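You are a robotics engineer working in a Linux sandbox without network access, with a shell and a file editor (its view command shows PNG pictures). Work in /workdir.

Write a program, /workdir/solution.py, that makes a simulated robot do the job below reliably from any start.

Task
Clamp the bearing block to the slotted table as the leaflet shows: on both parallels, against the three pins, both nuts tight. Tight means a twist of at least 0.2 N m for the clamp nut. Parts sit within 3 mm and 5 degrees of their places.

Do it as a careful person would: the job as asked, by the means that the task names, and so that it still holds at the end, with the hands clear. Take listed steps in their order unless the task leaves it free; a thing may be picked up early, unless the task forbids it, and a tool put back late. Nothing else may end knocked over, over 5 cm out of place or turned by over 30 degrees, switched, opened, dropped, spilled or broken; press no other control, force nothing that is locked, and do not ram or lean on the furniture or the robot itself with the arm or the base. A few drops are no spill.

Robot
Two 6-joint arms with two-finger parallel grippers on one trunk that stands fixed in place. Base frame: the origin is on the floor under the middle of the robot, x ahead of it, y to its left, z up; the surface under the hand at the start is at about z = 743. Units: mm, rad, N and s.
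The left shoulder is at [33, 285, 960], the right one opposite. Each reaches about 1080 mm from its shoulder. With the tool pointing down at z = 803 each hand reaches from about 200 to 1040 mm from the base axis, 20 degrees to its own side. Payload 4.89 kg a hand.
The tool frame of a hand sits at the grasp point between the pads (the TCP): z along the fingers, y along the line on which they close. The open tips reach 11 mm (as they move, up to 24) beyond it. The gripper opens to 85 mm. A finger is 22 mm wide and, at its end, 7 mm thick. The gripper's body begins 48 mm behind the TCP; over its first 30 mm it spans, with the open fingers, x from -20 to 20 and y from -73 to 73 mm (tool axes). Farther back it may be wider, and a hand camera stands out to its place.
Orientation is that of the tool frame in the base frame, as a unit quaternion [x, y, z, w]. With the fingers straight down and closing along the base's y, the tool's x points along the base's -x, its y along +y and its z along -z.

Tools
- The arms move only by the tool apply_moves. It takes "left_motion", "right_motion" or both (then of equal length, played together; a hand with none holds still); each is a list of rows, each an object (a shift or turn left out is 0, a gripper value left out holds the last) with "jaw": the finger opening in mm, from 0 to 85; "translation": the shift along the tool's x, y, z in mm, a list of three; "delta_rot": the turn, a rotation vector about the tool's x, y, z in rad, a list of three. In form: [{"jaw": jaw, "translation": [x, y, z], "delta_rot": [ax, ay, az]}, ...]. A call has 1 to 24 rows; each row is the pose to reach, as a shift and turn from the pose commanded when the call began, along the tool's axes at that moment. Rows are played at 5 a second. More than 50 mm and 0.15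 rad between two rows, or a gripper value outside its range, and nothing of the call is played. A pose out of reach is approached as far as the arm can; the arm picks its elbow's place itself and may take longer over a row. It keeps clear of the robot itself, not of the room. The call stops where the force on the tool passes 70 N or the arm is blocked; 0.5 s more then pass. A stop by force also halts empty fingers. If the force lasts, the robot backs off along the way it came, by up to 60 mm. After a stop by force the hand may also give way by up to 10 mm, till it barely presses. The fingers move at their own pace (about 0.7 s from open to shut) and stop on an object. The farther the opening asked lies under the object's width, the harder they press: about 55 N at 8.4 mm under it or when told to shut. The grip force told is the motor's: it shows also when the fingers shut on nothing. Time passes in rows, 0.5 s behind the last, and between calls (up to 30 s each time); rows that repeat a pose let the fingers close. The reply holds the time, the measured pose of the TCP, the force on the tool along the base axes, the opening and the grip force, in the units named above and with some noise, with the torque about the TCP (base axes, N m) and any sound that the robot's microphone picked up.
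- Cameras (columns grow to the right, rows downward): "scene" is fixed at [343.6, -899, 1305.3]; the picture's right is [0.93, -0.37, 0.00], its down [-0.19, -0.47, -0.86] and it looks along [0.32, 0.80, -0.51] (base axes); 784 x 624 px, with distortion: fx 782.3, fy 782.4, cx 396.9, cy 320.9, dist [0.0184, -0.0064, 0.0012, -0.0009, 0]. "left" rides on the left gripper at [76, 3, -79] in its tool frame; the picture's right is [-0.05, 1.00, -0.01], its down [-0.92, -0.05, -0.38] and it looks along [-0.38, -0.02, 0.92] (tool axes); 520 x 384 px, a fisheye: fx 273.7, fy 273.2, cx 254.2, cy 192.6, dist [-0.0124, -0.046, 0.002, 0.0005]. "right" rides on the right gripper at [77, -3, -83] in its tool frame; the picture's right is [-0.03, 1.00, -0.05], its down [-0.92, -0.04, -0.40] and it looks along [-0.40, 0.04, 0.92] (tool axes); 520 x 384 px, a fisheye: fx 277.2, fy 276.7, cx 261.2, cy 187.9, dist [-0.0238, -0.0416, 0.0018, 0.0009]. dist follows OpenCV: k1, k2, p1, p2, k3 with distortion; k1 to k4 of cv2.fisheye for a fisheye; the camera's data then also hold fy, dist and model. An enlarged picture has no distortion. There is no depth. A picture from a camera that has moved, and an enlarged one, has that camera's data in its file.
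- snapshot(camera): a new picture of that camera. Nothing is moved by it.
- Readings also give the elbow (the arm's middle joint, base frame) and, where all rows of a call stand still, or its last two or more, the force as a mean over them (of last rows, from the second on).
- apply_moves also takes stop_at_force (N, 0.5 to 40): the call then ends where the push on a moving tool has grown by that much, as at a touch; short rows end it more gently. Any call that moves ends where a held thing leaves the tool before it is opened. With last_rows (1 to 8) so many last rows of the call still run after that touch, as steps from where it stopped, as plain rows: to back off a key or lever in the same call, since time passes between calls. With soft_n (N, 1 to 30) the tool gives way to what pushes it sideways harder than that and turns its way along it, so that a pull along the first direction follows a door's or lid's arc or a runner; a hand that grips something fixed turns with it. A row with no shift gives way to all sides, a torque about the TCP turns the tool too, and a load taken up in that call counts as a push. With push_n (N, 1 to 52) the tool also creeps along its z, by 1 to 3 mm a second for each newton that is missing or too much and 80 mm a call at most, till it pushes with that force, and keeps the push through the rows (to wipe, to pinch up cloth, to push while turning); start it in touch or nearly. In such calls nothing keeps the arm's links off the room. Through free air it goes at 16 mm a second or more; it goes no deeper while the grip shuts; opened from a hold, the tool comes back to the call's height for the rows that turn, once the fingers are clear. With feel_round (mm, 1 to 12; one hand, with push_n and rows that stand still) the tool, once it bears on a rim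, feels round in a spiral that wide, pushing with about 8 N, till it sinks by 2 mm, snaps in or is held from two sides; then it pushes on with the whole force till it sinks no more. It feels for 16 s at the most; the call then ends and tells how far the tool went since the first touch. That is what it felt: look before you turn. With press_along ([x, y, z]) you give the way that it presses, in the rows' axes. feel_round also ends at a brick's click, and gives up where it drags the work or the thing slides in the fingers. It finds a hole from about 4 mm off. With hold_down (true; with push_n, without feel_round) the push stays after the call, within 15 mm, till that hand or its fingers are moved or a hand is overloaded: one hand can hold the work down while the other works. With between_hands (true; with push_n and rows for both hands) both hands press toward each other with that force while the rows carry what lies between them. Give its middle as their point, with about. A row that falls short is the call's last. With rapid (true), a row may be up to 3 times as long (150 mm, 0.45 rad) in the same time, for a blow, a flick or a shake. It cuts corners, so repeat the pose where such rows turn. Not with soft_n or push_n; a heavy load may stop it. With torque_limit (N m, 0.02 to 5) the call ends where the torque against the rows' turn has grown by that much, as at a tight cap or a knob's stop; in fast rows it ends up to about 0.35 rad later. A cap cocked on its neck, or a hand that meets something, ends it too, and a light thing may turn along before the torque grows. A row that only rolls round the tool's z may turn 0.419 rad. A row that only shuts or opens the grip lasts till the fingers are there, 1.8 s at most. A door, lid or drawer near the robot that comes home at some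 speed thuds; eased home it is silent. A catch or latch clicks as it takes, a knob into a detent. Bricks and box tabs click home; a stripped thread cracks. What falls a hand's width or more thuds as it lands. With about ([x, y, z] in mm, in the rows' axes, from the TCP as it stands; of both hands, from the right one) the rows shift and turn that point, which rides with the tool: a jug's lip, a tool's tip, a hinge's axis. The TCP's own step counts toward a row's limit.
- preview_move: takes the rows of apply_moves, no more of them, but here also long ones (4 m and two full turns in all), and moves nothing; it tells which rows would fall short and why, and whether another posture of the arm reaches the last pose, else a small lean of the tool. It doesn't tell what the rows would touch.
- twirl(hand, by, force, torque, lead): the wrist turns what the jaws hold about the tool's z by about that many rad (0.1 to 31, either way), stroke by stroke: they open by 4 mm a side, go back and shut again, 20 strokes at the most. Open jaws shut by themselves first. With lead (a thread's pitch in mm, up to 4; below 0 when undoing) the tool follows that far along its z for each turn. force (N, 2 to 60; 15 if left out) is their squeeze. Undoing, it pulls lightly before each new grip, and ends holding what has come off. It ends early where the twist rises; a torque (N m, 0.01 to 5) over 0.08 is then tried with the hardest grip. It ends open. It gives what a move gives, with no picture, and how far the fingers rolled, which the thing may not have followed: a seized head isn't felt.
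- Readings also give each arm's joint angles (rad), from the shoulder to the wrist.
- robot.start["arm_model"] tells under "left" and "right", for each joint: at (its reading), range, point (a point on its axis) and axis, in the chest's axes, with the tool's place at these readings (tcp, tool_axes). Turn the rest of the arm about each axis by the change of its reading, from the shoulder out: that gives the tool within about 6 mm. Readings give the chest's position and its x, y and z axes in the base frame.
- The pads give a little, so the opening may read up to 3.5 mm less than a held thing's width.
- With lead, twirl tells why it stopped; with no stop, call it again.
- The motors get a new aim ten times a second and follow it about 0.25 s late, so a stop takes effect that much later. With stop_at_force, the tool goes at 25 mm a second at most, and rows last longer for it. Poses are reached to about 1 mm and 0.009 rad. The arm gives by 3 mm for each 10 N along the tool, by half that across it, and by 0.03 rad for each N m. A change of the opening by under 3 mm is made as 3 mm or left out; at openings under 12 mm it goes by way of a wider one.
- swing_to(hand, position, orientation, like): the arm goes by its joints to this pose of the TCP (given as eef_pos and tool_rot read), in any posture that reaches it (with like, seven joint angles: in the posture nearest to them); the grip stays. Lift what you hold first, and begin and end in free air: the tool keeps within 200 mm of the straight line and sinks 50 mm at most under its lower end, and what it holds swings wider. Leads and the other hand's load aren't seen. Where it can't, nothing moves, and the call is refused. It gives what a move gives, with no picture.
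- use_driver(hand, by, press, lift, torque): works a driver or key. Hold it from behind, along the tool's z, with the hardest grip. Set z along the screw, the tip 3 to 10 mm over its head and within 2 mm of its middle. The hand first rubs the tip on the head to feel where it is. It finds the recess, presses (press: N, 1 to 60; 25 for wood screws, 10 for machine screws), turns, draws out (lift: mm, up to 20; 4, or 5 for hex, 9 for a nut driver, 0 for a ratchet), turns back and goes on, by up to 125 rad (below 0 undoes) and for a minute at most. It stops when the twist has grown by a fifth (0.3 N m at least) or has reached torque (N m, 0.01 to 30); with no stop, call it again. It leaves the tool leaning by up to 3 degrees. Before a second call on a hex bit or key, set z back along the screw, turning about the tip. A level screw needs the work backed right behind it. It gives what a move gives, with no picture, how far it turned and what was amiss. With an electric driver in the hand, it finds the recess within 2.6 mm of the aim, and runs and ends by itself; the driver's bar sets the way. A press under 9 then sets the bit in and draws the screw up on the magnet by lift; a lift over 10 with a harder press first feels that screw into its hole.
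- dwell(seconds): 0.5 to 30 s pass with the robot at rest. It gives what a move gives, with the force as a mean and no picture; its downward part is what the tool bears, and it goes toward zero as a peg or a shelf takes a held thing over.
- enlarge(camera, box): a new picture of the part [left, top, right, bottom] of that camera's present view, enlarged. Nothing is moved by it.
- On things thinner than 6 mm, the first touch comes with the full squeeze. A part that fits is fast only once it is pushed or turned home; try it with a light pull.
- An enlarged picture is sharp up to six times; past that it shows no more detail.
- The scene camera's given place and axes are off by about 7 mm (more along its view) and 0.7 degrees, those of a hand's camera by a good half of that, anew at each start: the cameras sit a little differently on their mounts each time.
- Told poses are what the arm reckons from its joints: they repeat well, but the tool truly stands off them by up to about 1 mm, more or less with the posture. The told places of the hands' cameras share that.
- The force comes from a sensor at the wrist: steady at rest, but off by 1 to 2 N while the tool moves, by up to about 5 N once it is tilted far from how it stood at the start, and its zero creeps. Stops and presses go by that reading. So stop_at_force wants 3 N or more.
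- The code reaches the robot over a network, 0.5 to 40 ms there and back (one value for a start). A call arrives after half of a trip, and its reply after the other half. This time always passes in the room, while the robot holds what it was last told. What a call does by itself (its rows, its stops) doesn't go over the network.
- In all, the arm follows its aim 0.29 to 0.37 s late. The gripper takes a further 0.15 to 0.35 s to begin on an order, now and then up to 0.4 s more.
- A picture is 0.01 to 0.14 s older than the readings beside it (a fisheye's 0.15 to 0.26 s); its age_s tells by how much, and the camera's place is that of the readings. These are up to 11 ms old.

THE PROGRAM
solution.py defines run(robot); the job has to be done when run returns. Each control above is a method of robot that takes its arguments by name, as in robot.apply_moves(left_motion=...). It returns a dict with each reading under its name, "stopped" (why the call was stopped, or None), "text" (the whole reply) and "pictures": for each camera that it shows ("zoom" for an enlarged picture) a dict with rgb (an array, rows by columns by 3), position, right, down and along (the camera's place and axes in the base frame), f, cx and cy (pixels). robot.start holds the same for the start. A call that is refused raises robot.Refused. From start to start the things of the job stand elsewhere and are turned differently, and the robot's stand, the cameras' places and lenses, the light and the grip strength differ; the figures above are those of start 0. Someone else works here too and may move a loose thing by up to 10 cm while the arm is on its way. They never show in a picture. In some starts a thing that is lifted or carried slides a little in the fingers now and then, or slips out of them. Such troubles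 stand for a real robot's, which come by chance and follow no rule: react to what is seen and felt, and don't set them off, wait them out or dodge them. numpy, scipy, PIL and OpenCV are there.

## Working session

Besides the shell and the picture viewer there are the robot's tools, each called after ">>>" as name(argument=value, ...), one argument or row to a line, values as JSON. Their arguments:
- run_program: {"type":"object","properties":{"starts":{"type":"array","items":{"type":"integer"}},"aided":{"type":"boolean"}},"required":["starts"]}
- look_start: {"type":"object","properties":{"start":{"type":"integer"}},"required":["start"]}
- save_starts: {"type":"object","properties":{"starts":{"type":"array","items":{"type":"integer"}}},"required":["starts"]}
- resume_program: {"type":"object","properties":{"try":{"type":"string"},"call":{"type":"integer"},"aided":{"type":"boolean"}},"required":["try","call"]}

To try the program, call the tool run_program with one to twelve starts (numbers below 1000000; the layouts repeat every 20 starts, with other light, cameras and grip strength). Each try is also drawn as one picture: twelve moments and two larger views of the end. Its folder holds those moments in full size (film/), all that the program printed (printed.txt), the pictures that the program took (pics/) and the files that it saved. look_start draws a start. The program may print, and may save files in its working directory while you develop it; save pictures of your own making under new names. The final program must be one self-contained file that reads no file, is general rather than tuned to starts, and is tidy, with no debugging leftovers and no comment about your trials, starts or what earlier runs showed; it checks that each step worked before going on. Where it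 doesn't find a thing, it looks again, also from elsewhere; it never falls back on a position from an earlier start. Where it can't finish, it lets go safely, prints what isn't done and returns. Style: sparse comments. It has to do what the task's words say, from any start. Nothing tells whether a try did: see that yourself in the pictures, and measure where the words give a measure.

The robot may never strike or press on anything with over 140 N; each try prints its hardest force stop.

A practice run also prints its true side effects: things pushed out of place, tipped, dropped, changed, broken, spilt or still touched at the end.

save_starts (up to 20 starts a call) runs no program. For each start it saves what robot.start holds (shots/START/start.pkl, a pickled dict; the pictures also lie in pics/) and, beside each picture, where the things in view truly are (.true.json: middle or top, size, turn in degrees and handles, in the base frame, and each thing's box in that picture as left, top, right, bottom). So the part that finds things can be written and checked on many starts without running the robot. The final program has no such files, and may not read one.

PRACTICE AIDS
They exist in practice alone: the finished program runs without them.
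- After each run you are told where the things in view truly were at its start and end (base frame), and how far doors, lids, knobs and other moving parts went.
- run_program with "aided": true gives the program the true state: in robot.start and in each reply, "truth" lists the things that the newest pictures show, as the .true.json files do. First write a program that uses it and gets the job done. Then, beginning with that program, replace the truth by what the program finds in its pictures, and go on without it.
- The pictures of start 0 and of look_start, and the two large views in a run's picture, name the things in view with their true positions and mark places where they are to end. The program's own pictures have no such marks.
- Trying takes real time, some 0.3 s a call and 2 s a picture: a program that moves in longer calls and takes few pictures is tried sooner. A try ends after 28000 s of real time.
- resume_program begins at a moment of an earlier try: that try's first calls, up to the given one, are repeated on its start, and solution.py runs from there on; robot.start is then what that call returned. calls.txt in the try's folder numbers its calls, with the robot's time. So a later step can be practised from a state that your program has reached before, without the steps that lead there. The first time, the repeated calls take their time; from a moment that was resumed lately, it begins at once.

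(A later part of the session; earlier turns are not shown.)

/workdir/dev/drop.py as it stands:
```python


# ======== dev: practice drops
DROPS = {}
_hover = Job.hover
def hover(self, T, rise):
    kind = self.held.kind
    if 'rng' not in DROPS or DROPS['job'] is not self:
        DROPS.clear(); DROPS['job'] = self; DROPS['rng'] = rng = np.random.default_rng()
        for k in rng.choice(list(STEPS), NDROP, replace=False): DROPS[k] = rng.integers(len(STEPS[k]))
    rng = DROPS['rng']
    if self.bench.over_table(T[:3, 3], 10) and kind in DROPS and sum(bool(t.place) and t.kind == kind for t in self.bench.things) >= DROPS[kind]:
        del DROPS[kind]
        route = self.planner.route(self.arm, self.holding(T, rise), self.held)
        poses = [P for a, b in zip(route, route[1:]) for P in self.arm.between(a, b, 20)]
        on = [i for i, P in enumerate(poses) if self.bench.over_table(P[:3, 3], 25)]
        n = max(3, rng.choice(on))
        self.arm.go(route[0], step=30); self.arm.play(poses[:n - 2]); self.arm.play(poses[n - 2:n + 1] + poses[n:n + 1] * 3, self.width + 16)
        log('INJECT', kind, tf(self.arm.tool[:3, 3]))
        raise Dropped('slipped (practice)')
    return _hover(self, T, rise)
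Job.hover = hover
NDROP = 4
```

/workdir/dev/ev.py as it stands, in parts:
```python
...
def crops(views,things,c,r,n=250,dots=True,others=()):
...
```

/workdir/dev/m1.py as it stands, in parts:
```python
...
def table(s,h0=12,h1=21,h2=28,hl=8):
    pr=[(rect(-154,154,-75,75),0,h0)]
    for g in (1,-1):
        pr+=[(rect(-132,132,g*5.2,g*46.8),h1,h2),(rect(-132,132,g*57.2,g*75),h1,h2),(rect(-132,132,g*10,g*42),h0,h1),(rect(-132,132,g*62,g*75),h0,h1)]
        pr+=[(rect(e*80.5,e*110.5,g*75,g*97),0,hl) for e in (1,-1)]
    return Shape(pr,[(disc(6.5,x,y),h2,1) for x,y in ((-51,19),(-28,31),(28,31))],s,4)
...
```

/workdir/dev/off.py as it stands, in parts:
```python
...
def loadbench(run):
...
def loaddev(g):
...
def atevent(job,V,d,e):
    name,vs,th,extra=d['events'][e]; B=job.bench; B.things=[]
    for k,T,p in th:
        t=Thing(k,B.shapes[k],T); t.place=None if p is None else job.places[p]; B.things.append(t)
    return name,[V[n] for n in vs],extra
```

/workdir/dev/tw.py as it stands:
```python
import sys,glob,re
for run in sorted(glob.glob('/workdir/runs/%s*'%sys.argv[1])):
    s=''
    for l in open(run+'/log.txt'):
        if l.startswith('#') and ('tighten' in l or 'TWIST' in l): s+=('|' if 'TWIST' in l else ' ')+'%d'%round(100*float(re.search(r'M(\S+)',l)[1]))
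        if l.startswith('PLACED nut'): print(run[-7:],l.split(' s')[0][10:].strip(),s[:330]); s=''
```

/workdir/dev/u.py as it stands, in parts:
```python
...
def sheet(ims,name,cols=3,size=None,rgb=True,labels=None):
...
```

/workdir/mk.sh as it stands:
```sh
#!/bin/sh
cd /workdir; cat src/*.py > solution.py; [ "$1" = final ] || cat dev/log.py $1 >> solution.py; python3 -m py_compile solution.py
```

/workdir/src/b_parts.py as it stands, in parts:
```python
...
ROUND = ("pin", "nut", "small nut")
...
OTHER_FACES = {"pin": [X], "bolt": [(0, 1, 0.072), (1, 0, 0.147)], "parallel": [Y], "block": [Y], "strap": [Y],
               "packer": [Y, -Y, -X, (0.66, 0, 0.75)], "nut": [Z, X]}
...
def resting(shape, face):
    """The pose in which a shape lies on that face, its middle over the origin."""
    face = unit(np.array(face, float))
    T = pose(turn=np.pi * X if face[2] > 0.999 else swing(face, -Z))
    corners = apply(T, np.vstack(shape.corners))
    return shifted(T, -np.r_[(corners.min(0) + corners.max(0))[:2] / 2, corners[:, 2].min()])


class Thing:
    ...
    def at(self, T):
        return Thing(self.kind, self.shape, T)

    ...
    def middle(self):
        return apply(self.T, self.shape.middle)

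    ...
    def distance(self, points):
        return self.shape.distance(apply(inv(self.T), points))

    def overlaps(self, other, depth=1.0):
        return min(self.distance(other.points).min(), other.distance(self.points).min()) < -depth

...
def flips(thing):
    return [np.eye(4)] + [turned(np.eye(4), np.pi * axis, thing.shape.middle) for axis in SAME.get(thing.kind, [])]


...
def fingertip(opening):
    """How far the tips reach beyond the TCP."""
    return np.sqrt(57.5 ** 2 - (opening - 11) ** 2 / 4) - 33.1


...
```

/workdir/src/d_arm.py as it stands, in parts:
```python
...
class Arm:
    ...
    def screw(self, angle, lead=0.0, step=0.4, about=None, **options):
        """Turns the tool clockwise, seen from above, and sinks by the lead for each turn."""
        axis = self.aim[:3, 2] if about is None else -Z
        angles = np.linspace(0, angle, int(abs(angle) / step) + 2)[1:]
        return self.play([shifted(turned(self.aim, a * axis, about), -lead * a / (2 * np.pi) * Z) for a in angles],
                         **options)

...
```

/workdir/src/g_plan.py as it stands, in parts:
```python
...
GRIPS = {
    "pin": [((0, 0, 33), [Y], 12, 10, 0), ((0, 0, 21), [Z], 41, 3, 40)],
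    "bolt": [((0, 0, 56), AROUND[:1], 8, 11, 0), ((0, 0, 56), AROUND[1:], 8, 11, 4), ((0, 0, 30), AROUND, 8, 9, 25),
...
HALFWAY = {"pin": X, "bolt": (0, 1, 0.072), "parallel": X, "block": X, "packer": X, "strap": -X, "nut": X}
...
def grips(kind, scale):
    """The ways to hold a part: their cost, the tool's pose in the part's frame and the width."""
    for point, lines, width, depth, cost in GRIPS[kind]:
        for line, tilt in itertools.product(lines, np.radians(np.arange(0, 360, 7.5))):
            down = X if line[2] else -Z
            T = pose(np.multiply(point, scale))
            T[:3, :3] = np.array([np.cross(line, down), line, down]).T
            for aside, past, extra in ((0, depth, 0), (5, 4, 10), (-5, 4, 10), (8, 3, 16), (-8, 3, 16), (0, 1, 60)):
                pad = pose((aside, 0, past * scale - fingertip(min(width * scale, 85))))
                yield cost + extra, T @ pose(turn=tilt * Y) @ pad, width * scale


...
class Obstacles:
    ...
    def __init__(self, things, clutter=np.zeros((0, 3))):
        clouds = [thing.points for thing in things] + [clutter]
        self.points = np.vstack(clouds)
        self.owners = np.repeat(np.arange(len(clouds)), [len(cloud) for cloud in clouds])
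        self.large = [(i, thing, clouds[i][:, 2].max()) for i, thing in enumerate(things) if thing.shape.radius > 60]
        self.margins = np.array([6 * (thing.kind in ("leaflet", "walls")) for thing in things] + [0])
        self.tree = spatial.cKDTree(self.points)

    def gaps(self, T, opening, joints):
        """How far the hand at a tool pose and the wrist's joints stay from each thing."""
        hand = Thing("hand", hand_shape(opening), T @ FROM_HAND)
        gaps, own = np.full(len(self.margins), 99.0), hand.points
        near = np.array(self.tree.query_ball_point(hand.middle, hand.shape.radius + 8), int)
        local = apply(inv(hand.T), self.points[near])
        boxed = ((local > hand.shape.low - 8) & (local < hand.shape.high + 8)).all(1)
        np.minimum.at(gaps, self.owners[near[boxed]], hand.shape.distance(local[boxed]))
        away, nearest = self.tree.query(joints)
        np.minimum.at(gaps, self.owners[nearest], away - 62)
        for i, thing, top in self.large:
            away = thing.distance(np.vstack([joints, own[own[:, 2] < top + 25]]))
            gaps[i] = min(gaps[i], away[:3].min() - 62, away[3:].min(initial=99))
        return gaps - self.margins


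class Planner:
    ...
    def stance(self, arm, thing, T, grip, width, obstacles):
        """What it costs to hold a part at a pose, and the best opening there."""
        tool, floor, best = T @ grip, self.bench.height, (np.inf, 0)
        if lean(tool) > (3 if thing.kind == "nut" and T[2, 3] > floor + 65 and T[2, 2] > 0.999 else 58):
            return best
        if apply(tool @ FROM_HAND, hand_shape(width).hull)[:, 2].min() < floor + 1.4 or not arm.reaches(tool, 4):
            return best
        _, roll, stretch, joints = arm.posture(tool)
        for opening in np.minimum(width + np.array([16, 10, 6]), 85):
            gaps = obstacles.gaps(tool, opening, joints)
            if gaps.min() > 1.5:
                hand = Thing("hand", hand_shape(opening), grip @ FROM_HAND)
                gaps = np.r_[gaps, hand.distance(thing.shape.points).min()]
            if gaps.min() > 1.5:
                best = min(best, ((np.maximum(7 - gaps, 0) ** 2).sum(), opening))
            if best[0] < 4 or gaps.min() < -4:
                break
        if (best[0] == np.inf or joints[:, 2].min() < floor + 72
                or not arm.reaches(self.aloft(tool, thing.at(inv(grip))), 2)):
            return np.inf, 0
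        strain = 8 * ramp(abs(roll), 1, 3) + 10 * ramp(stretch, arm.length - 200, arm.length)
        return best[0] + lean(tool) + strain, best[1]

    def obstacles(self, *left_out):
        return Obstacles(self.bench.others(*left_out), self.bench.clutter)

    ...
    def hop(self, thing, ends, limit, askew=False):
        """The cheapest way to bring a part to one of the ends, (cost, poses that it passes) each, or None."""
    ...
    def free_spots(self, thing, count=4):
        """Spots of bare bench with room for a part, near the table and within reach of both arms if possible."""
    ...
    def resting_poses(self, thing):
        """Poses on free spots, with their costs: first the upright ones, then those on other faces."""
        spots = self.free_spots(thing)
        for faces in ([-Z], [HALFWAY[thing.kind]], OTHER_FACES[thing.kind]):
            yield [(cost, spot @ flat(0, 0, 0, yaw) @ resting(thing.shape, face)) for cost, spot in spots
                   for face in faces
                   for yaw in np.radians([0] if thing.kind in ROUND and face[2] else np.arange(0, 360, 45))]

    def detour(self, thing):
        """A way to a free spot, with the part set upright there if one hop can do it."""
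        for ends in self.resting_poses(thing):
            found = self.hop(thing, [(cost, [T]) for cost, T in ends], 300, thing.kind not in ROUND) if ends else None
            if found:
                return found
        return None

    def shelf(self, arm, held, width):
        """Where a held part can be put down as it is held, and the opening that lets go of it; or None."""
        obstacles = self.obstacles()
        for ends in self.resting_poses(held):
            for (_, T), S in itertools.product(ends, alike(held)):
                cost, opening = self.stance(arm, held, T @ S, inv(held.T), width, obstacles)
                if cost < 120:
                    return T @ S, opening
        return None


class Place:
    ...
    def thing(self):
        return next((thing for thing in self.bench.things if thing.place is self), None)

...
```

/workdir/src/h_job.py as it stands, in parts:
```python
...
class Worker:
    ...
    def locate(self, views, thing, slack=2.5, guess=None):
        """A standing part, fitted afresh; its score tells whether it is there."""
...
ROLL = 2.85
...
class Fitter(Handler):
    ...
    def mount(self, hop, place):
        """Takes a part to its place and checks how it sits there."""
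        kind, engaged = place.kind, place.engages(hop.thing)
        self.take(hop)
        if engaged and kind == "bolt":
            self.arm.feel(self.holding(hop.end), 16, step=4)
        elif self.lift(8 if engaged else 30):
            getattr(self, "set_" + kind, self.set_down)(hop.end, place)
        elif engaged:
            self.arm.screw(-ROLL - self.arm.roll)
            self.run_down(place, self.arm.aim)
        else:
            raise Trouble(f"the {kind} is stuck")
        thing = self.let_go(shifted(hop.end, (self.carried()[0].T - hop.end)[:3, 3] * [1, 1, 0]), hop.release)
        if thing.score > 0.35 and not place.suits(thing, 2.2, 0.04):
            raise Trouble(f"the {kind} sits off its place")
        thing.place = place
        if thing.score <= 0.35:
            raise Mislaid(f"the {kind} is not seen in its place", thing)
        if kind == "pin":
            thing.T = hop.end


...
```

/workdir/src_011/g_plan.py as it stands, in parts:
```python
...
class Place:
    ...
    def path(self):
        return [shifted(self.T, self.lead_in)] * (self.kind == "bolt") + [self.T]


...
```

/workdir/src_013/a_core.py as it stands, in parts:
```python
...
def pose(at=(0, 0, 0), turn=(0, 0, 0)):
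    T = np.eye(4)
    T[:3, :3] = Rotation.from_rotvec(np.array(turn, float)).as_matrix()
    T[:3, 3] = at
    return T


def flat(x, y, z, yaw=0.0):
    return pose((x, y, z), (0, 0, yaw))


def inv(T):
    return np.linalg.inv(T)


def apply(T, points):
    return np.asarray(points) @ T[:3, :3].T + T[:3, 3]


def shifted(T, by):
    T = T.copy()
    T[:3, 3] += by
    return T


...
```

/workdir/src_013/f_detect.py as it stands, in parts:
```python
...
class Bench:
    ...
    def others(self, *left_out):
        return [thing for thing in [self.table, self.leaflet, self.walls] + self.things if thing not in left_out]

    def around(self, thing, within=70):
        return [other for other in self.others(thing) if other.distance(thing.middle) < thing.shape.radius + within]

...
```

```bash
cd /workdir && python3 - <<'E'
from dev.ed import *
sub('h_job.py','self.arm.screw(-ROLL - self.arm.roll)\n            self.run_down','self.arm.screw(max(-3, -ROLL - self.arm.roll))\n            self.run_down')
E
cat > dev/t23.py <<'E'
from dev.ev import *
job,V,B,d=loaddev('013_start46'); atevent(job,V,d,6)
t=[t for t in B.things if t.kind=='strap' and t.place.side>0][0]
for f,tr in ((76,0),(77,0),(78,0),(83,-1),(90,-4)):
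    t.T=t.place.T; s=job.locate([V[d['fits'][f][0]]],t); print(f,tr,apply(inv(B.table.T),s.middle),s.score)
rng=np.random.default_rng(1)
for r in (0,5,10):
    arms,B=loadbench(RUNS[r]); P=Planner(B,arms); print(RUNS[r][-8:],B.scale)
    for kind,faces in OTHER_FACES.items():
        for face in faces:
            t=[t for t in B.things if t.kind==kind][0]; T0=t.T; spot=P.free_spots(t)[0][1]
            t.T=spot@flat(0,0,0,rng.uniform(0,6.3))@resting(t.shape,face); s='%s %s:'%(kind,np.array(face,float)); t0=time.time()
            for n in range(3):
                h=P.detour(t)
                if not h: s+=' NONE'; break
                t.T=h.end; s+=' c%.0f %s'%(h.cost,-t.T[2,:3].round(1)+0)
                if any((t.T@S)[2,2]>.9 for S in flips(t)): break
            else: s+=' FAIL'
            print('  ',s,'%.0fs'%(time.time()-t0),flush=True); t.T=T0
E
timeout 550 python3 -m dev.t23
```

```text
76 0 [72.92  0.45 67.96] 0.8889201030622911
77 0 [72.6   0.12 67.96] 0.8967953750781966
78 0 [72.9  -0.13 67.96] 0.8928059199654088
83 -1 [70.56  0.07 67.96] 0.9216992895665173
90 -4 [67.58  0.64 67.96] 0.8930080954237897
6_start0 1.042352513549924
   pin [1. 0. 0.]: c117 [ 0.  0. -1.] 0s
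   bolt [0.   1.   0.07]: c171 [ 0.  0. -1.] 0s
   bolt [1.   0.   0.15]: c175 [ 0.  0. -1.] 0s
   parallel [0. 1. 0.]: c128 [-1.  0.  0.] c123 [0. 0. 1.] 1s
   block [0. 1. 0.]: c140 [-1.  0.  0.] c127 [ 0.  0. -1.] 1s
   strap [0. 1. 0.]: c152 [-1.  0.  0.] c120 [ 0.  0. -1.] 1s
   packer [0. 1. 0.]: c133 [ 0.  0. -1.] 0s
   packer [-0. -1. -0.]: c174 [ 0.  0. -1.] 0s
   packer [-1. -0. -0.]: c116 [ 0.  0. -1.] 0s
   packer [0.66 0.   0.75]: c63 [1. 0. 0.] c98 [ 0.  0. -1.] 0s
   nut [0. 0. 1.]: c24 [0. 0. 1.] c22 [0. 0. 1.] c24 [0. 0. 1.] FAIL 1s
   nut [1. 0. 0.]: c161 [ 0.  0. -1.] 0s
5_start7 1.0579347340194973
   pin [1. 0. 0.]: c118 [ 0.  0. -1.] 0s
   bolt [0.   1.   0.07]: c158 [ 0.  0. -1.] 0s
   bolt [1.   0.   0.15]: c134 [ 0.  0. -1.] 0s
   parallel [0. 1. 0.]: c145 [-1.  0.  0.] c117 [ 0.  0. -1.] 1s
   block [0. 1. 0.]: c141 [1. 0. 0.] c121 [ 0.  0. -1.] 1s
   strap [0. 1. 0.]: c191 [-1.  0.  0.] c120 [ 0.  0. -1.] 1s
   packer [0. 1. 0.]: c230 [ 0.  0. -1.] 1s
   packer [-0. -1. -0.]: c133 [ 0.  0. -1.] 0s
   packer [-1. -0. -0.]: c158 [ 0.  0. -1.] 0s
   packer [0.66 0.   0.75]: c69 [1. 0. 0.] c142 [ 0.  0. -1.] 1s
   nut [0. 0. 1.]: c25 [0. 0. 1.] c24 [0. 0. 1.] c25 [0. 0. 1.] FAIL 1s
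   nut [1. 0. 0.]: c114 [ 0.  0. -1.] 0s
_start17 1.008975559276209
   pin [1. 0. 0.]: c116 [ 0.  0. -1.] 0s
   bolt [0.   1.   0.07]: c229 [ 0.  0. -1.] 0s
   bolt [1.   0.   0.15]: c137 [ 0.  0. -1.] 0s
   parallel [0. 1. 0.]: c134 [-1.  0.  0.] c124 [ 0.  0. -1.] 1s
   block [0. 1. 0.]: c138 [-1.  0.  0.] c129 [ 0.  0. -1.] 1s
   strap [0. 1. 0.]: c188 [-1.  0.  0.] c123 [ 0.  0. -1.] 1s
   packer [0. 1. 0.]: c185 [ 0.  0. -1.] 0s
   packer [-0. -1. -0.]: c185 [ 0.  0. -1.] 0s
   packer [-1. -0. -0.]: c118 [ 0.  0. -1.] 0s
   packer [0.66 0.   0.75]: c70 [1. 0. 0.] c100 [ 0.  0. -1.] 0s
   nut [0. 0. 1.]: c23 [0. 0. 1.] c23 [0. 0. 1.] c23 [0. 0. 1.] FAIL 1s
   nut [1. 0. 0.]: c160 [ 0.  0. -1.] 0s
```

```bash
cd /workdir && python3 - <<'E'
from dev.ed import *
sub('g_plan.py','''            for aside, past, extra in ((0, depth, 0), (5, 4, 10), (-5, 4, 10), (8, 3, 16), (-8, 3, 16), (0, 1, 60)):
                pad = pose((aside, 0, past * scale - fingertip(min(width * scale, 85))))
                yield cost + extra, T @ pose(turn=tilt * Y) @ pad, width * scale
''','''            for aside, past, extra in ((0, depth, 0), (5, 4, 10), (8, 3, 16), (4, 1, 55), (0, 1, 60)):
                for x in {aside, -aside}:
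                    pad = pose((x, 0, past * scale - fingertip(min(width * scale, 85))))
                    yield cost + extra, T @ pose(turn=tilt * Y) @ pad, width * scale
''')
E
sed -i 's/^for r in (0,5,10)/for r in (0,3,8)/' dev/t23.py; timeout 550 python3 -m dev.t23 | grep "nut\|FAIL\|NONE\|start"; sh mk.sh dev/drop.py
```

```text
6_start0 1.042352513549924
   nut [0. 0. 1.]: c173 [-1.  0.  0.] c152 [ 0.  0. -1.] 0s
   nut [1. 0. 0.]: c153 [ 0.  0. -1.] 0s
6_start3 0.9562980489280181
   nut [0. 0. 1.]: c32 [0. 0. 1.] c26 [0. 0. 1.] c32 [0. 0. 1.] FAIL 1s
   nut [1. 0. 0.]: c164 [ 0.  0. -1.] 0s
_start12 1.0121671611360903
   nut [0. 0. 1.]: c198 [1. 0. 0.] c12 [1. 0. 0.] c182 [ 0.  0. -1.] 1s
   nut [1. 0. 0.]: c22 [-1.  0.  0.] c17 [-1.  0.  0.] c171 [ 0.  0. -1.] 1s
```

```bash
cd /workdir && python3 - <<'E'
from dev.ed import *
sub('g_plan.py','(4, 1, 55)','(5, 1, 55)')
cut('g_plan.py','    def detour','    def shelf','''    def detour(self, thing):
        """A way to a free spot, with the part set upright there, or else so that the next move can do that."""
        upright, *others = ([(cost, [T]) for cost, T in ends] for ends in self.resting_poses(thing))
        askew = thing.kind not in ROUND
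        found = upright and self.hop(thing, upright, 300, askew)
        for ends in others:
            if ends and not found:
                ends = [(cost + 120 * (not self.hop(thing.at(path[0]), upright, 260)), path) for cost, path in ends]
                found = self.hop(thing, ends, 400, askew)
        return found

''')
E
timeout 550 python3 -m dev.t23 | grep "nut\|FAIL\|NONE\|start\|block"; sh mk.sh dev/drop.py
```

```text
6_start0 1.042352513549924
   block [0. 1. 0.]: c140 [-1.  0.  0.] c127 [ 0.  0. -1.] 7s
   nut [0. 0. 1.]: c176 [1. 0. 0.] c156 [ 0.  0. -1.] 6s
   nut [1. 0. 0.]: c153 [ 0.  0. -1.] 0s
6_start3 0.9562980489280181
   block [0. 1. 0.]: c141 [1. 0. 0.] c129 [ 0.  0. -1.] 6s
   nut [0. 0. 1.]: c182 [1. 0. 0.] c159 [ 0.  0. -1.] 6s
   nut [1. 0. 0.]: c165 [ 0.  0. -1.] 0s
_start12 1.0121671611360903
   block [0. 1. 0.]: c154 [-1.  0.  0.] c141 [0. 0. 1.] 10s
   nut [0. 0. 1.]: c198 [1. 0. 0.] c168 [ 0.  0. -1.] 8s
   nut [1. 0. 0.]: c22 [-1.  0.  0.] c178 [ 0.  0. -1.] 8s
```

>>> run_program(
  starts=[47,48,49,50,51,52],
)

```text
start 47: the program ran to its end; ended at 1626 s after 834 calls; force stops 0; side effects: none; picture: runs/014_start47/film.png
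truly, at the start (base frame, mm): bearing block middle [931.0, -108.0, 745.0], turned 87.0 degrees; stop pin middle [749.0, 616.0, 757.0], turned -5.0 degrees; stop pin middle [882.0, 456.0, 757.0], turned 127.0 degrees; stop pin middle [769.0, 400.0, 757.0], turned 116.0 degrees; tee bolt middle [675.0, 472.0, 771.0], turned -72.0 degrees; ground parallel middle [611.0, 269.0, 742.0], turned -126.0 degrees; stepped packer middle [885.0, 521.0, 758.0], turned -84.0 degrees; slotted strap middle [631.0, 124.0, 741.0], turned -90.0 degrees; tee bolt middle [707.0, 13.0, 771.0], turned -79.0 degrees; ground parallel middle [549.0, 388.0, 742.0], turned 75.0 degrees; stepped packer middle [831.0, -188.0, 758.0], turned -149.0 degrees; slotted strap middle [917.0, 0.0, 741.0], turned -162.0 degrees; clamp nut middle [657.0, 552.0, 742.0], turned -27.0 degrees; clamp nut middle [997.0, -129.0, 742.0], turned -110.0 degrees
truly, at the end (base frame, mm): bearing block middle [778.0, 206.0, 790.0], turned 103.0 degrees; stop pin middle [803.0, 242.0, 771.0], turned -15.0 degrees; stop pin middle [816.0, 184.0, 771.0], turned 126.0 degrees; tee bolt middle [762.0, 271.0, 785.0], turned -81.0 degrees; ground parallel middle [761.0, 202.0, 772.0], turned 103.0 degrees; stepped packer middle [753.0, 314.0, 788.0], turned 103.0 degrees; slotted strap middle [794.0, 131.0, 807.0], turned -77.0 degrees; tee bolt middle [792.0, 139.0, 785.0], turned -81.0 degrees; ground parallel middle [794.0, 210.0, 772.0], turned -77.0 degrees; stepped packer middle [801.0, 97.0, 788.0], turned -77.0 degrees; slotted strap middle [760.0, 280.0, 807.0], turned 102.0 degrees; clamp nut middle [762.0, 271.0, 820.0], turned -123.0 degrees; clamp nut middle [792.0, 139.0, 820.0], turned 69.0 degrees
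calls 834 pics 272 real 1306

start 48: the program ran to its end; ended at 1358 s after 690 calls; force stops 0; side effects: none; picture: runs/014_start48/film.png
truly, at the start (base frame, mm): bearing block middle [904.0, -217.0, 748.0], turned -85.0 degrees; stop pin middle [655.0, 182.0, 758.0], turned 142.0 degrees; stop pin middle [730.0, 146.0, 758.0], turned 70.0 degrees; stop pin middle [918.0, 113.0, 758.0], turned -87.0 degrees; tee bolt middle [747.0, 222.0, 771.0], turned -90.0 degrees; ground parallel middle [599.0, 50.0, 745.0], turned 170.0 degrees; stepped packer middle [729.0, 418.0, 759.0], turned -110.0 degrees; slotted strap middle [634.0, 117.0, 744.0], turned -26.0 degrees; tee bolt middle [690.0, -255.0, 771.0], turned -65.0 degrees; ground parallel middle [1034.0, -257.0, 745.0], turned -52.0 degrees; stepped packer middle [688.0, -362.0, 759.0], turned 99.0 degrees; slotted strap middle [618.0, -204.0, 744.0], turned 172.0 degrees; clamp nut middle [630.0, 246.0, 745.0], turned 148.0 degrees; clamp nut middle [661.0, -467.0, 745.0], turned 132.0 degrees; dowel block middle [903.0, 226.0, 749.0], turned -63.0 degrees
truly, at the end (base frame, mm): bearing block middle [778.0, -51.0, 788.0], turned -89.0 degrees; stop pin middle [808.0, -76.0, 771.0], turned 30.0 degrees; stop pin middle [794.0, 0.0, 771.0], turned 69.0 degrees; stop pin middle [807.0, -22.0, 771.0], turned -111.0 degrees; tee bolt middle [775.0, 11.0, 784.0], turned -90.0 degrees; ground parallel middle [761.0, -51.0, 772.0], turned 92.0 degrees; stepped packer middle [774.0, 50.0, 786.0], turned 92.0 degrees; slotted strap middle [775.0, 18.0, 804.0], turned 92.0 degrees; tee bolt middle [779.0, -111.0, 784.0], turned 89.0 degrees; ground parallel middle [794.0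, -50.0, 772.0], turned -89.0 degrees; stepped packer middle [780.0, -151.0, 786.0], turned -88.0 degrees; slotted strap middle [779.0, -119.0, 804.0], turned -88.0 degrees; clamp nut middle [775.0, 11.0, 816.0], turned -88.0 degrees; clamp nut middle [779.0, -111.0, 816.0], turned -9.0 degrees
calls 690 pics 218 real 1103

start 49: the program ran to its end; ended at 1368 s after 689 calls; force stops 0; side effects: none; picture: runs/014_start49/film.png
truly, at the start (base frame, mm): bearing block middle [842.0, -385.0, 744.0], turned 104.0 degrees; stop pin middle [905.0, 190.0, 755.0], turned -73.0 degrees; stop pin middle [686.0, 151.0, 755.0], turned -78.0 degrees; stop pin middle [850.0, -19.0, 755.0], turned 5.0 degrees; tee bolt middle [716.0, 92.0, 769.0], turned -117.0 degrees; ground parallel middle [627.0, 125.0, 741.0], turned -93.0 degrees; stepped packer middle [744.0, 259.0, 756.0], turned -109.0 degrees; slotted strap middle [555.0, 63.0, 740.0], turned -66.0 degrees; tee bolt middle [569.0, -326.0, 769.0], turned -101.0 degrees; ground parallel middle [525.0, -219.0, 741.0], turned 168.0 degrees; stepped packer middle [643.0, -440.0, 756.0], turned 37.0 degrees; slotted strap middle [534.0, -128.0, 740.0], turned -26.0 degrees; clamp nut middle [711.0, 186.0, 741.0], turned -178.0 degrees; clamp nut middle [731.0, -445.0, 741.0], turned 157.0 degrees; die spring middle [634.0, -595.0, 758.0], turned -102.0 degrees; dowel block middle [813.0, 113.0, 745.0], turned -64.0 degrees
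truly, at the end (base frame, mm): bearing block middle [704.0, -110.0, 786.0], turned -94.0 degrees; stop pin middle [725.0, -61.0, 768.0], turned -71.0 degrees; stop pin middle [736.0, -84.0, 769.0], turned -71.0 degrees; stop pin middle [733.0, -140.0, 768.0], turned 3.0 degrees; tee bolt middle [707.0, -46.0, 782.0], turned -96.0 degrees; ground parallel middle [719.0, -111.0, 768.0], turned 87.0 degrees; stepped packer middle [710.0, -6.0, 784.0], turned 87.0 degrees; slotted strap middle [707.0, -39.0, 802.0], turned 87.0 degrees; tee bolt middle [700.0, -174.0, 782.0], turned -96.0 degrees; ground parallel middle [687.0, -111.0, 769.0], turned -93.0 degrees; stepped packer middle [698.0, -215.0, 784.0], turned -93.0 degrees; slotted strap middle [698.0, -182.0, 802.0], turned -93.0 degrees; clamp nut middle [707.0, -46.0, 815.0], turned 171.0 degrees; clamp nut middle [700.0, -174.0, 815.0], turned 109.0 degrees
calls 689 pics 218 real 1087

start 50: the program ran to its end; ended at 725 s after 362 calls; force stops 0; side effects: none; picture: runs/014_start50/film.png
truly, at the start (base frame, mm): bearing block middle [987.0, -334.0, 754.0], turned -144.0 degrees; stop pin middle [824.0, 379.0, 765.0], turned 159.0 degrees; stop pin middle [898.0, 232.0, 765.0], turned 163.0 degrees; stop pin middle [807.0, 177.0, 773.0], turned -76.0 degrees; tee bolt middle [671.0, 203.0, 779.0], turned -88.0 degrees; ground parallel middle [837.0, 363.0, 751.0], turned -165.0 degrees; stepped packer middle [570.0, 307.0, 766.0], turned 116.0 degrees; slotted strap middle [592.0, 135.0, 750.0], turned 33.0 degrees; tee bolt middle [746.0, -228.0, 779.0], turned -93.0 degrees; ground parallel middle [578.0, -3.0, 751.0], turned -116.0 degrees; stepped packer middle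 [748.0, -480.0, 766.0], turned -145.0 degrees; slotted strap middle [818.0, -283.0, 750.0], turned 80.0 degrees; clamp nut middle [724.0, 358.0, 751.0], turned -97.0 degrees; clamp nut middle [584.0, -335.0, 751.0], turned -143.0 degrees; dowel block middle [802.0, 223.0, 755.0], turned -85.0 degrees
truly, at the end (base frame, mm): bearing block middle [987.0, -334.0, 754.0], turned -144.0 degrees; stop pin middle [869.0, 87.0, 750.0], turned -27.0 degrees; stop pin middle [771.0, -3.0, 778.0], turned 163.0 degrees; stop pin middle [758.0, 20.0, 778.0], turned -78.0 degrees; tee bolt middle [570.0, 111.0, 779.0], turned -41.0 degrees; ground parallel middle [837.0, 363.0, 751.0], turned -165.0 degrees; stepped packer middle [570.0, 307.0, 766.0], turned 116.0 degrees; slotted strap middle [576.0, -11.0, 750.0], turned 3.0 degrees; tee bolt middle [746.0, -228.0, 779.0], turned -93.0 degrees; ground parallel middle [561.0, 206.0, 751.0], turned -42.0 degrees; stepped packer middle [748.0, -480.0, 766.0], turned -145.0 degrees; slotted strap middle [818.0, -283.0, 750.0], turned 80.0 degrees; clamp nut middle [724.0, 358.0, 751.0], turned -97.0 degrees; clamp nut middle [584.0, -335.0, 751.0], turned -143.0 degrees
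Not finished: the parts do not stay in their places. Not in place: pin, bolt, bolt, parallel, parallel, block, packer, packer, strap, strap, nut, nut.
calls 362 pics 128 real 646

start 51: the program ran to its end; ended at 1745 s after 852 calls; force stops 0; side effects: none; picture: runs/014_start51/film.png
truly, at the start (base frame, mm): bearing block middle [920.0, -109.0, 744.0], turned -175.0 degrees; stop pin middle [797.0, 470.0, 755.0], turned -84.0 degrees; stop pin middle [781.0, 420.0, 755.0], turned -44.0 degrees; stop pin middle [797.0, 161.0, 755.0], turned 158.0 degrees; tee bolt middle [585.0, 335.0, 768.0], turned -80.0 degrees; ground parallel middle [488.0, 172.0, 741.0], turned -163.0 degrees; stepped packer middle [513.0, 416.0, 756.0], turned -15.0 degrees; slotted strap middle [640.0, 286.0, 740.0], turned -20.0 degrees; tee bolt middle [815.0, -159.0, 768.0], turned -77.0 degrees; ground parallel middle [823.0, 103.0, 741.0], turned 158.0 degrees; stepped packer middle [828.0, -69.0, 756.0], turned 109.0 degrees; slotted strap middle [511.0, 71.0, 740.0], turned 18.0 degrees; clamp nut middle [604.0, 396.0, 741.0], turned 66.0 degrees; clamp nut middle [653.0, -195.0, 741.0], turned 78.0 degrees; dowel block middle [709.0, 367.0, 745.0], turned -59.0 degrees
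truly, at the end (base frame, mm): bearing block middle [692.0, 108.0, 785.0], turned 103.0 degrees; stop pin middle [716.0, 141.0, 767.0], turned -77.0 degrees; stop pin middle [728.0, 87.0, 767.0], turned -32.0 degrees; tee bolt middle [678.0, 167.0, 781.0], turned 100.0 degrees; ground parallel middle [677.0, 103.0, 768.0], turned 103.0 degrees; stepped packer middle [669.0, 207.0, 783.0], turned 103.0 degrees; slotted strap middle [676.0, 176.0, 801.0], turned 103.0 degrees; tee bolt middle [706.0, 45.0, 781.0], turned 100.0 degrees; ground parallel middle [708.0, 111.0, 768.0], turned 103.0 degrees; stepped packer middle [715.0, 6.0, 783.0], turned -77.0 degrees; slotted strap middle [707.0, 38.0, 801.0], turned -77.0 degrees; clamp nut middle [678.0, 167.0, 813.0], turned -75.0 degrees; clamp nut middle [706.0, 45.0, 813.0], turned 38.0 degrees
calls 852 pics 284 real 1406

start 52: the program ran to its end; ended at 1373 s after 687 calls; force stops 0; side effects: none; picture: runs/014_start52/film.png
truly, at the start (base frame, mm): bearing block middle [709.0, -322.0, 751.0], turned 109.0 degrees; stop pin middle [663.0, 301.0, 763.0], turned -60.0 degrees; stop pin middle [744.0, 90.0, 763.0], turned 165.0 degrees; stop pin middle [768.0, -1.0, 763.0], turned -79.0 degrees; tee bolt middle [498.0, 92.0, 776.0], turned -72.0 degrees; ground parallel middle [393.0, 11.0, 748.0], turned -120.0 degrees; stepped packer middle [852.0, 254.0, 764.0], turned -46.0 degrees; slotted strap middle [451.0, -92.0, 747.0], turned -178.0 degrees; tee bolt middle [563.0, -247.0, 776.0], turned -88.0 degrees; ground parallel middle [455.0, 202.0, 748.0], turned -134.0 degrees; stepped packer middle [637.0, -275.0, 764.0], turned -7.0 degrees; slotted strap middle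 [501.0, -269.0, 747.0], turned -14.0 degrees; clamp nut middle [531.0, 188.0, 748.0], turned 110.0 degrees; clamp nut middle [547.0, -363.0, 748.0], turned -41.0 degrees; dowel block middle [687.0, 218.0, 752.0], turned -147.0 degrees; die spring middle [488.0, -543.0, 765.0], turned -146.0 degrees
truly, at the end (base frame, mm): bearing block middle [591.0, -56.0, 794.0], turned -97.0 degrees; stop pin middle [626.0, -32.0, 776.0], turned -80.0 degrees; stop pin middle [618.0, -89.0, 776.0], turned -30.0 degrees; tee bolt middle [598.0, 8.0, 790.0], turned -100.0 degrees; ground parallel middle [574.0, -55.0, 777.0], turned -97.0 degrees; stepped packer middle [603.0, 49.0, 792.0], turned 83.0 degrees; slotted strap middle [581.0, -129.0, 810.0], turned -97.0 degrees; tee bolt middle [582.0, -119.0, 790.0], turned -100.0 degrees; ground parallel middle [606.0, -58.0, 777.0], turned 82.0 degrees; stepped packer middle [577.0, -162.0, 792.0], turned -97.0 degrees; slotted strap middle [599.0, 16.0, 810.0], turned 84.0 degrees; clamp nut middle [598.0, 8.0, 823.0], turned 37.0 degrees; clamp nut middle [582.0, -119.0, 823.0], turned -134.0 degrees; die spring middle [488.0, -543.0, 765.0], turned -146.0 degrees; stripper nut middle [403.0, -598.0, 749.0], turned 131.0 degrees
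calls 687 pics 217 real 1091
```

```bash
cd /workdir && python3 dev/rep.py 014 30 | cut -c1-140; python3 dev/tw.py 014
```

```text
014_start47 seen 14 max  low bol0.53 bol0.49 twist 0.40 0.41
   SLIP pin #105 [-405.8 62.6 72.4]
   DETECT e1 1s pin [-406 62 22] up1.00 0.85 missing ['nut']
   87:HULL e2 nut 1s nut [-366 -42 15] up0.71 0.67
   SLIP bolt #170 [-156.5 -0.2 133.3]
   146:bolt heard: thud
   DETECT e4 1s dowel block [-241 84 12] up1.00 0.99; bolt [-270 3 7] up-0.07 0.76 missing []
   SLIP bolt #203 [173.5 -111.4 96.9]
   DETECT e6 1s strap [48 -161 6] up1.00 0.81; bolt [174 -111 36] up1.00 0.70 missing []
   207:aside bolt left cost 198 [-270.1 3.0 6.8] -> [174.0 -162.0 0.0] lean 49/45
   SLIP parallel #289 [0.1 -16.3 94.1]
   DETECT e9 0s missing ['parallel']
   291:HULL e11 parallel 3s parallel [-1 -18 37] up1.00 0.92
   358:INJECT block [11.7 -18.1 134.8]
   DETECT e13 1s missing ['block']
   383:HULL e15 block 1s None
   384:HULL e16 block 4s None
   385:HULL e17 block 3s None
   DETECT e18 8s .. 142 7] up1.00 0.83; nut [-365 -41 7] up1.00 0.76 missing []
   473:packer heard: thud
   474:INJECT packer [136.4 0.4 144.6]
   DETECT e20 2s strap [231 92 6] up1.00 0.95; packer [188 -6 23] up1.00 0.81 missing []
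   SLIP strap #565 [157.5 -149.7 134.5]
   568:strap heard: thud
   DETECT e23 1s strap [204 -134 6] up1.00 0.87 missing []
   SLIP strap #586 [-27.4 -205.1 135.4]
   588:strap heard: thud
   DETECT e24 1s strap [33 -188 6] up1.00 0.84 missing []
   648:nut heard: thud
   649:INJECT nut [-123.3 -1.2 135.3]
   DETECT e26 1s nut [-206 -7 7] up1.00 0.80 missing []
014_start48 seen 14 max  low  twist 0.37 0.45
   80:INJECT pin [-26.9 29.6 145.4]
   DETECT e1 0s missing ['pin']
   99:HULL e3 pin 2s pin [-62 23 47] up1.00 0.75
   225:aside parallel right cost 126 [214.0 250.8 6.7] -> [0.0 -160.0 13.5] lean 30/30
   290:INJECT block [87.8 62.7 124.0]
   DETECT e8 1s block [157 152 10] up1.00 0.91 missing []
   368:INJECT packer [126.1 -1.2 134.2]
   DETECT e11 1s packer [291 -6 18] up0.00 0.81 missing []
   415:aside packer right cost 151 [291.2 -6.2 18.3] -> [0.0 -150.0 0.0] lean 34/45
   493:the strap is no longer where it was
   DETECT e15 2s strap [-93 -176 6] up1.00 0.84; nut [-301 -138 7] up1.00 0.73 missing []
   514:INJECT strap [-65.0 -36.2 126.1]
   DETECT e16 1s missing ['strap']
   542:HULL e18 strap 3s strap [-80 -59 33] up1.00 0.86
014_start49 seen 14 max pac1.4/0.5° low bol0.45 twist 0.46 0.49
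   62:pin heard: thud
   63:INJECT pin [-149.6 -31.8 148.7]
   DETECT e1 2s p..3 2 34] up1.00 0.75; pin [-171 -90 6] up0.00 0.90 missing []
   119:aside pin left cost 131 [-170.8 -89.7 5.9] -> [-42.0 -146.0 -0.4] lean 52/38
   152:pin the right tool went since the first touch: [0.1, -1.1, 0.1]
   244:the parallel is no longer where it was
   DETECT e5 2s strap [-165 -158 6] up1.00 0.85; parallel [-282 -63 7] up1.00 0.76; nut [-296 -8 7] up1.00 0.76 missing []
   265:parallel heard: thud
   266:INJECT parallel [-0.1 -40.2 130.1]
   DETECT e6 2s strap [27 -168 6] up1.00 0.88; parallel [1 -165 7] up1.00 0.61 missing []
   291:aside parallel left cost 86 [1.1 -165.5 7.0] -> [-234.0 -90.0 0.0] lean 0/0
   396:packer heard: thud
   397:INJECT packer [161.6 1.1 137.5]
   DETECT e11 1s packer [184 -3 22] up1.00 0.81 missing []
   492:INJECT strap [-68.6 -11.8 128.7]
   DETECT e14 1s strap [-123 -188 6] up1.00 0.92 missing []
014_start50 seen 1 max  low  twist
   65:pin the left tool went since the first touch: [-0.7, 0.6, 0.0]
   82:INJECT pin [-61.2 51.6 149.6]
   DETECT e1 1s pin [-112 134 6] up0.00 0.84 missing []
   122:aside strap left cost 13 [-176.9 -138.7 6.1] -> [72.0 -170.0 0.0] lean 0/0
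   140:aside bolt left cost 8 [-239.7 -56.4 34.6] -> [-154.0 -162.0 0.0] lean 0/0
   157:aside parallel left cost 21 [-39.8 -161.3 7.1] -> [-250.0 -166.0 0.0] lean 0/0
   174:aside strap left cost 8 [72.5 -169.9 6.1] -> [-22.0 -164.0 0.0] lean 0/0
   191:aside strap left cost 12 [-21.4 -164.0 6.1] -> [68.0 -170.0 0.0] lean 0/0
   208:aside strap left cost 8 [68.6 -170.2 6.1] -> [-26.0 -164.0 0.0] lean 0/0
   225:aside strap left cost 12 [-26.1 -164.0 6.1] -> [66.0 -170.0 0.0] lean 0/0
   242:aside strap left cost 8 [66.2 -169.4 6.1] -> [-28.0 -164.0 0.0] lean 0/0
   259:aside strap left cost 12 [-28.1 -163.8 6.1] -> [62.0 -168.0 0.0] lean 0/0
   276:aside strap left cost 8 [62.6 -168.0 6.1] -> [-32.0 -164.0 0.0] lean 0/0
   287:HOLD strap [0.0 -0.1 6.8] [-0.0 -0.0 0.0] s0.83
   294:aside strap left cost 11 [-31.8 -163.9 6.1] -> [62.0 -168.0 0.0] lean 0/0
   311:aside strap left cost 8 [62.5 -167.6 6.1] -> [-32.0 -164.0 0.0] lean 0/0
   328:aside strap left cost 11 [-31.3 -164.3 6.1] -> [62.0 -168.0 0.0] lean 0/0
   345:aside strap left cost 8 [62.2 -167.9 6.1] -> [-32.0 -164.0 0.0] lean 0/0
014_start51 seen 14 max nut1.5/0.0° bol1.4/0.0° low bol0.45 bol0.43 twist 0.65 0.64
   SLIP pin #91 [-27.1 36.2 146.3]
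   61:pin heard: thud
   DETECT e1 1s parallel [33 127 7] up1.00 0.76; pin [-11 104 6] up0.00 0.83 missing []
   115:aside pin left cost 22 [-11.3 103.5 5.8] -> [96.0 -137.4 5.8] lean 0/0
   133:aside pin right cost 112 [96.3 -159.1 5.8] -> [164.0 -132.0 -0.4] lean 38/53
   193:INJECT bolt [-160.7 -8.1 168.9]
   DETECT e5 1s dowel block [-250 75 11] up1.00 0.93; strap [-187 -11 6] up1.00 0.83 missing ['bolt']
   213:HULL e7 bolt 2s bolt [-127 -53 16] up-0.02 0.57
   237:aside bolt left cost 115 [-126.6 -53.4 15.7] -> [164.4 -164.0 13.5] lean 13/1
   256:aside bolt right cost 149 [130.2 -163.5 8.7] -> [238.0 -174.0 0.0] lean 53/45
   321:INJECT parallel [0.1 -34.7 127.3]
   DETECT e11 1s parallel [36 -123 7] up1.00 0.83 missing []
   407:block heard: thud
   408:INJECT block [3.6 -95.0 125.1]
   DETECT e14 3s strap [-6 -183 6] up1.00 0.83 missing ['block']
   434:HULL e16 block 3s None
   435:HULL e17 block 3s None
   436:HULL e18 block 3s None
   DETECT e19 9s .. up1.00 0.69; nut [286 -107 7] up1.00 0.71 missing ['block']
   DETECT e20 3s strap [-6 -184 6] up1.00 0.84 missing ['block']
   476:HULL e22 block 3s None
   477:HULL e23 block 4s block [16 -108 26] up0.94 0.77
   527:HOLD packer [0.0 0.0 2.6] [-0.0 0.0 -0.0] s0.89
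   548:HOLD packer [-0.9 0.0 19.8] [0.0 24.3 -0.0] s0.77
   551:the packer does not bear on the table
   556:HOLD packer [4.3 -0.0 9.5] [0.0 -0.0 -0.0] s0.60
   593:HOLD packer [-0.0 0.1 4.1] [0.0 0.0 -0.0] s0.66
   649:INJECT strap [-87.6 -0.7 126.6]
   DETECT e27 0s missing ['strap']
   668:VERIFY packer [-6.1 4.8] -5.6 v93% s0.82 OFF
014_start52 seen 14 max nut1.7/0.0° bol1.4/0.0° low bol0.48 bol0.46 twist 0.47 0.48
   80:pin heard: thud
   81:INJECT pin [-27.3 85.5 149.5]
   DETECT e1 1s pin [28 140 6] up0.00 0.93 missing []
   122:aside pin right cost 145 [27.6 140.4 6.0] -> [-56.0 152.0 -0.4] lean 45/45
   157:pin the left tool went since the first touch: [0.6, -1.5, 0.1]
   239:parallel heard: thud
   240:INJECT parallel [-0.7 -92.6 130.2]
   DETECT e6 1s strap [53 -134 6] up1.00 0.73; parallel [-2 -142 7] up1.00 0.91 missing []
   370:INJECT packer [108.7 0.3 139.7]
   DETECT e10 1s packer [267 74 13] up0.00 0.89; strap [223 -61 6] up1.00 0.79 missing []
   417:aside packer right cost 168 [267.5 73.9 13.1] -> [-48.0 150.0 0.0] lean 57/30
   509:the strap sits off its place
   623:INJECT nut [82.7 0.8 131.7]
   DETECT e15 1s nut [194 1 7] up1.00 0.80 missing []
start47 [-0.3  0.1] |-26 38 36 19 32 21 30 32 35 29 17 29 21 33 30 20 40
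start47 [-0.3 -0.4] |-25 30 37 35 22 25 22 23 36 28 33 29 26 31 27 41
start48 [-0.1  0.0] |-37 13 46 31 23 37
start48 [-0.6 -0.6] |-21 26 35 38 48 45
start49 [-0.2 -0.2] |-26 21 30 50 44 25 46
start49 [-0.7 -0.3] |-11 30 41 49 52 49
start51 [ 0.5 -0.0] |-20 12 1 27 34 33 65
start51 [1.6 0.3] |-25 9 36 9 53 64
start52 [-0.4  0.5] |-24 19 23 26 43 49 47
start52 [-1.6 -0.2] |-20 14 39 23 35 45 28 30 48
```

```bash
cd /workdir && cat > dev/t24.py <<'E'
from dev.ev import *
job,V,B,d=loaddev('014_start50'); print([(i,e[0]) for i,e in enumerate(d['events'])][:6])
name,views,extra=atevent(job,V,d,1)
e=[i for i,e in enumerate(d['events']) if e[0]=='way'][0]
name,_,extra=atevent(job,V,d,e); B.clutter=extra[0]; B.bare=np.unpackbits(extra[1])[:B.bare.size].reshape(B.bare.shape)>0
t=[t for t in B.things if t.kind=='pin' and not t.place][0]
print(len(B.clutter),[(o.kind,round(o.distance(t.middle[None])[0])) for o in B.around(t)], (inv(B.table.T)@t.T)[:3,2])
sheet(crops(views[:4],[t],t.middle,110,n=350,others=B.others()),'a',4)
E
timeout 100 python3 -m dev.t24
```

```text
[(0, 'detect'), (1, 'detect'), (2, 'verify'), (3, 'way'), (4, 'way'), (5, 'way')]
2986 [('table', 35), ('leaflet', 16), ('dowel block', 76)] [ 0.86 -0.5   0.  ]
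```

View /workdir/v/a.png

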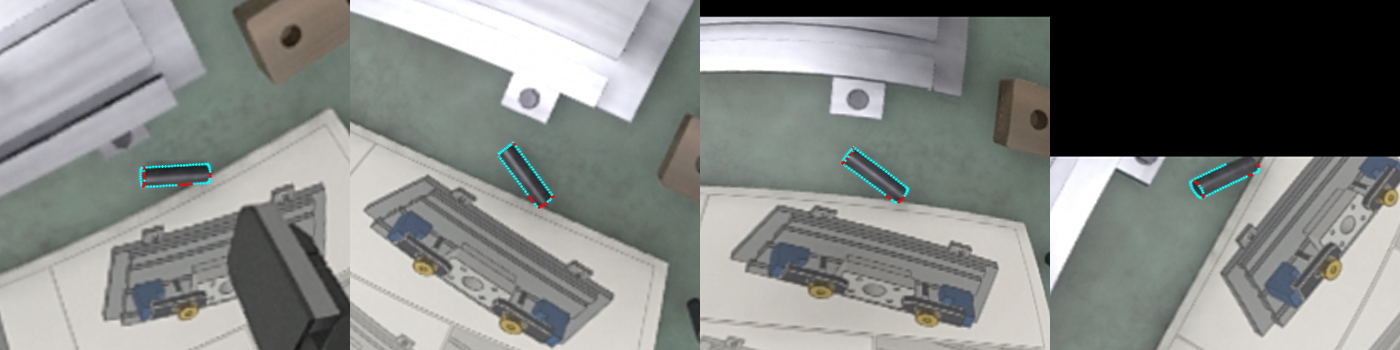

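```bash
cd /workdir && cat > dev/mc.py <<'E'
from dev.ev import *
import collections
def scatter(B,t,rng):
    """a part that has slid or rolled from near the table until it met something"""
    while True:
        face=([-Z]+OTHER_FACES[t.kind])[rng.integers(t.kind in('pin','bolt'),1+len(OTHER_FACES[t.kind]))] if t.kind in('pin','bolt') or rng.random()<.4 else -Z
        yaw=rng.uniform(0,6.28); t.T=B.table.T@flat(rng.uniform(-330,300),rng.uniform(-170,200),0,yaw)@resting(t.shape,face)
        hit=lambda:[o for o in B.around(t,5) if o.overlaps(t,0.05)]
        if hit(): continue
        a=yaw+np.pi/2 if t.kind=='pin' else rng.uniform(0,6.28); way=B.table.T[:3,:3]@[np.cos(a),np.sin(a),0]
        for i in range(100):
            T=t.T; t.T=shifted(T,1.0*way); h=hit()
            if h: t.T=T; return h[0].kind
if __name__=='__main__':
    rng=np.random.default_rng(0); res=collections.defaultdict(list); t0=time.time()
    for r in range(0,14,2):
        arms,B=loadbench(RUNS[r]); P=Planner(B,arms)
        for kind in sys.argv[2:]:
            t=[t for t in B.things if t.kind==kind][0]; T0=t.T
            for n in range(int(sys.argv[1])):
                at=scatter(B,t,rng); ends=[(c,[T]) for g in P.resting_poses(t) for c,T in g]
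                h=P.hop(t,ends,400,True)
                res[kind,at if at in('table','leaflet') else 'other'].append(h.cost if h else np.inf)
            t.T=T0
    for k,v in sorted(res.items()): print(*k,'%d/%d'%(np.isinf(v).sum(),len(v)),end='; ')
    print('%.0fs'%(time.time()-t0))
E
timeout 280 python3 -m dev.mc 14 pin & timeout 280 python3 -m dev.mc 4 bolt parallel block packer strap nut; wait
```

```text
pin leaflet 5/16; pin other 0/51; pin table 0/31; 79s
block leaflet 0/4; block other 1/14; block table 0/10; bolt leaflet 0/3; bolt other 0/17; bolt table 0/8; nut leaflet 0/3; nut other 0/18; nut table 0/7; packer leaflet 0/6; packer other 1/11; packer table 0/11; parallel leaflet 0/5; parallel other 0/16; parallel table 0/7; strap leaflet 0/8; strap other 0/11; strap table 0/9; 97s
```

```bash
cd /workdir && python3 - <<'E'
from dev.ed import *
sub('g_plan.py','''        self.margins = np.array([6 * (thing.kind in ("leaflet", "walls")) for thing in things] + [0])
''','''        self.vague = np.array([thing.kind in ("leaflet", "walls") for thing in things] + [False])
''','np.full(len(self.margins), 99.0)','np.full(len(self.vague), 99.0)','return gaps - self.margins','return gaps - self.vague',
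'np.maximum(7 - gaps, 0)','np.maximum(7 + 5 * np.r_[obstacles.vague, 0] - gaps, 0)',
'askew = thing.kind not in ROUND','askew = thing.kind not in ROUND or abs(thing.T[2, 2]) < 0.9',
'''((0, 0, 21), [Z], 41, 3, 40)],''','''((0, 0, 37), [Y], 12, 3, 30), ((0, 0, 21), [Z], 41, 3, 40)],''')
E
sed -i 's/at=scatter(B,t,rng); ends/at=scatter(B,t,rng)\n                while len(sys.argv)==3 and at!="leaflet": at=scatter(B,t,rng)\n                ends/' dev/mc.py; timeout 280 python3 -m dev.mc 8 pin
```

```text
pin leaflet 3/56; 134s
```

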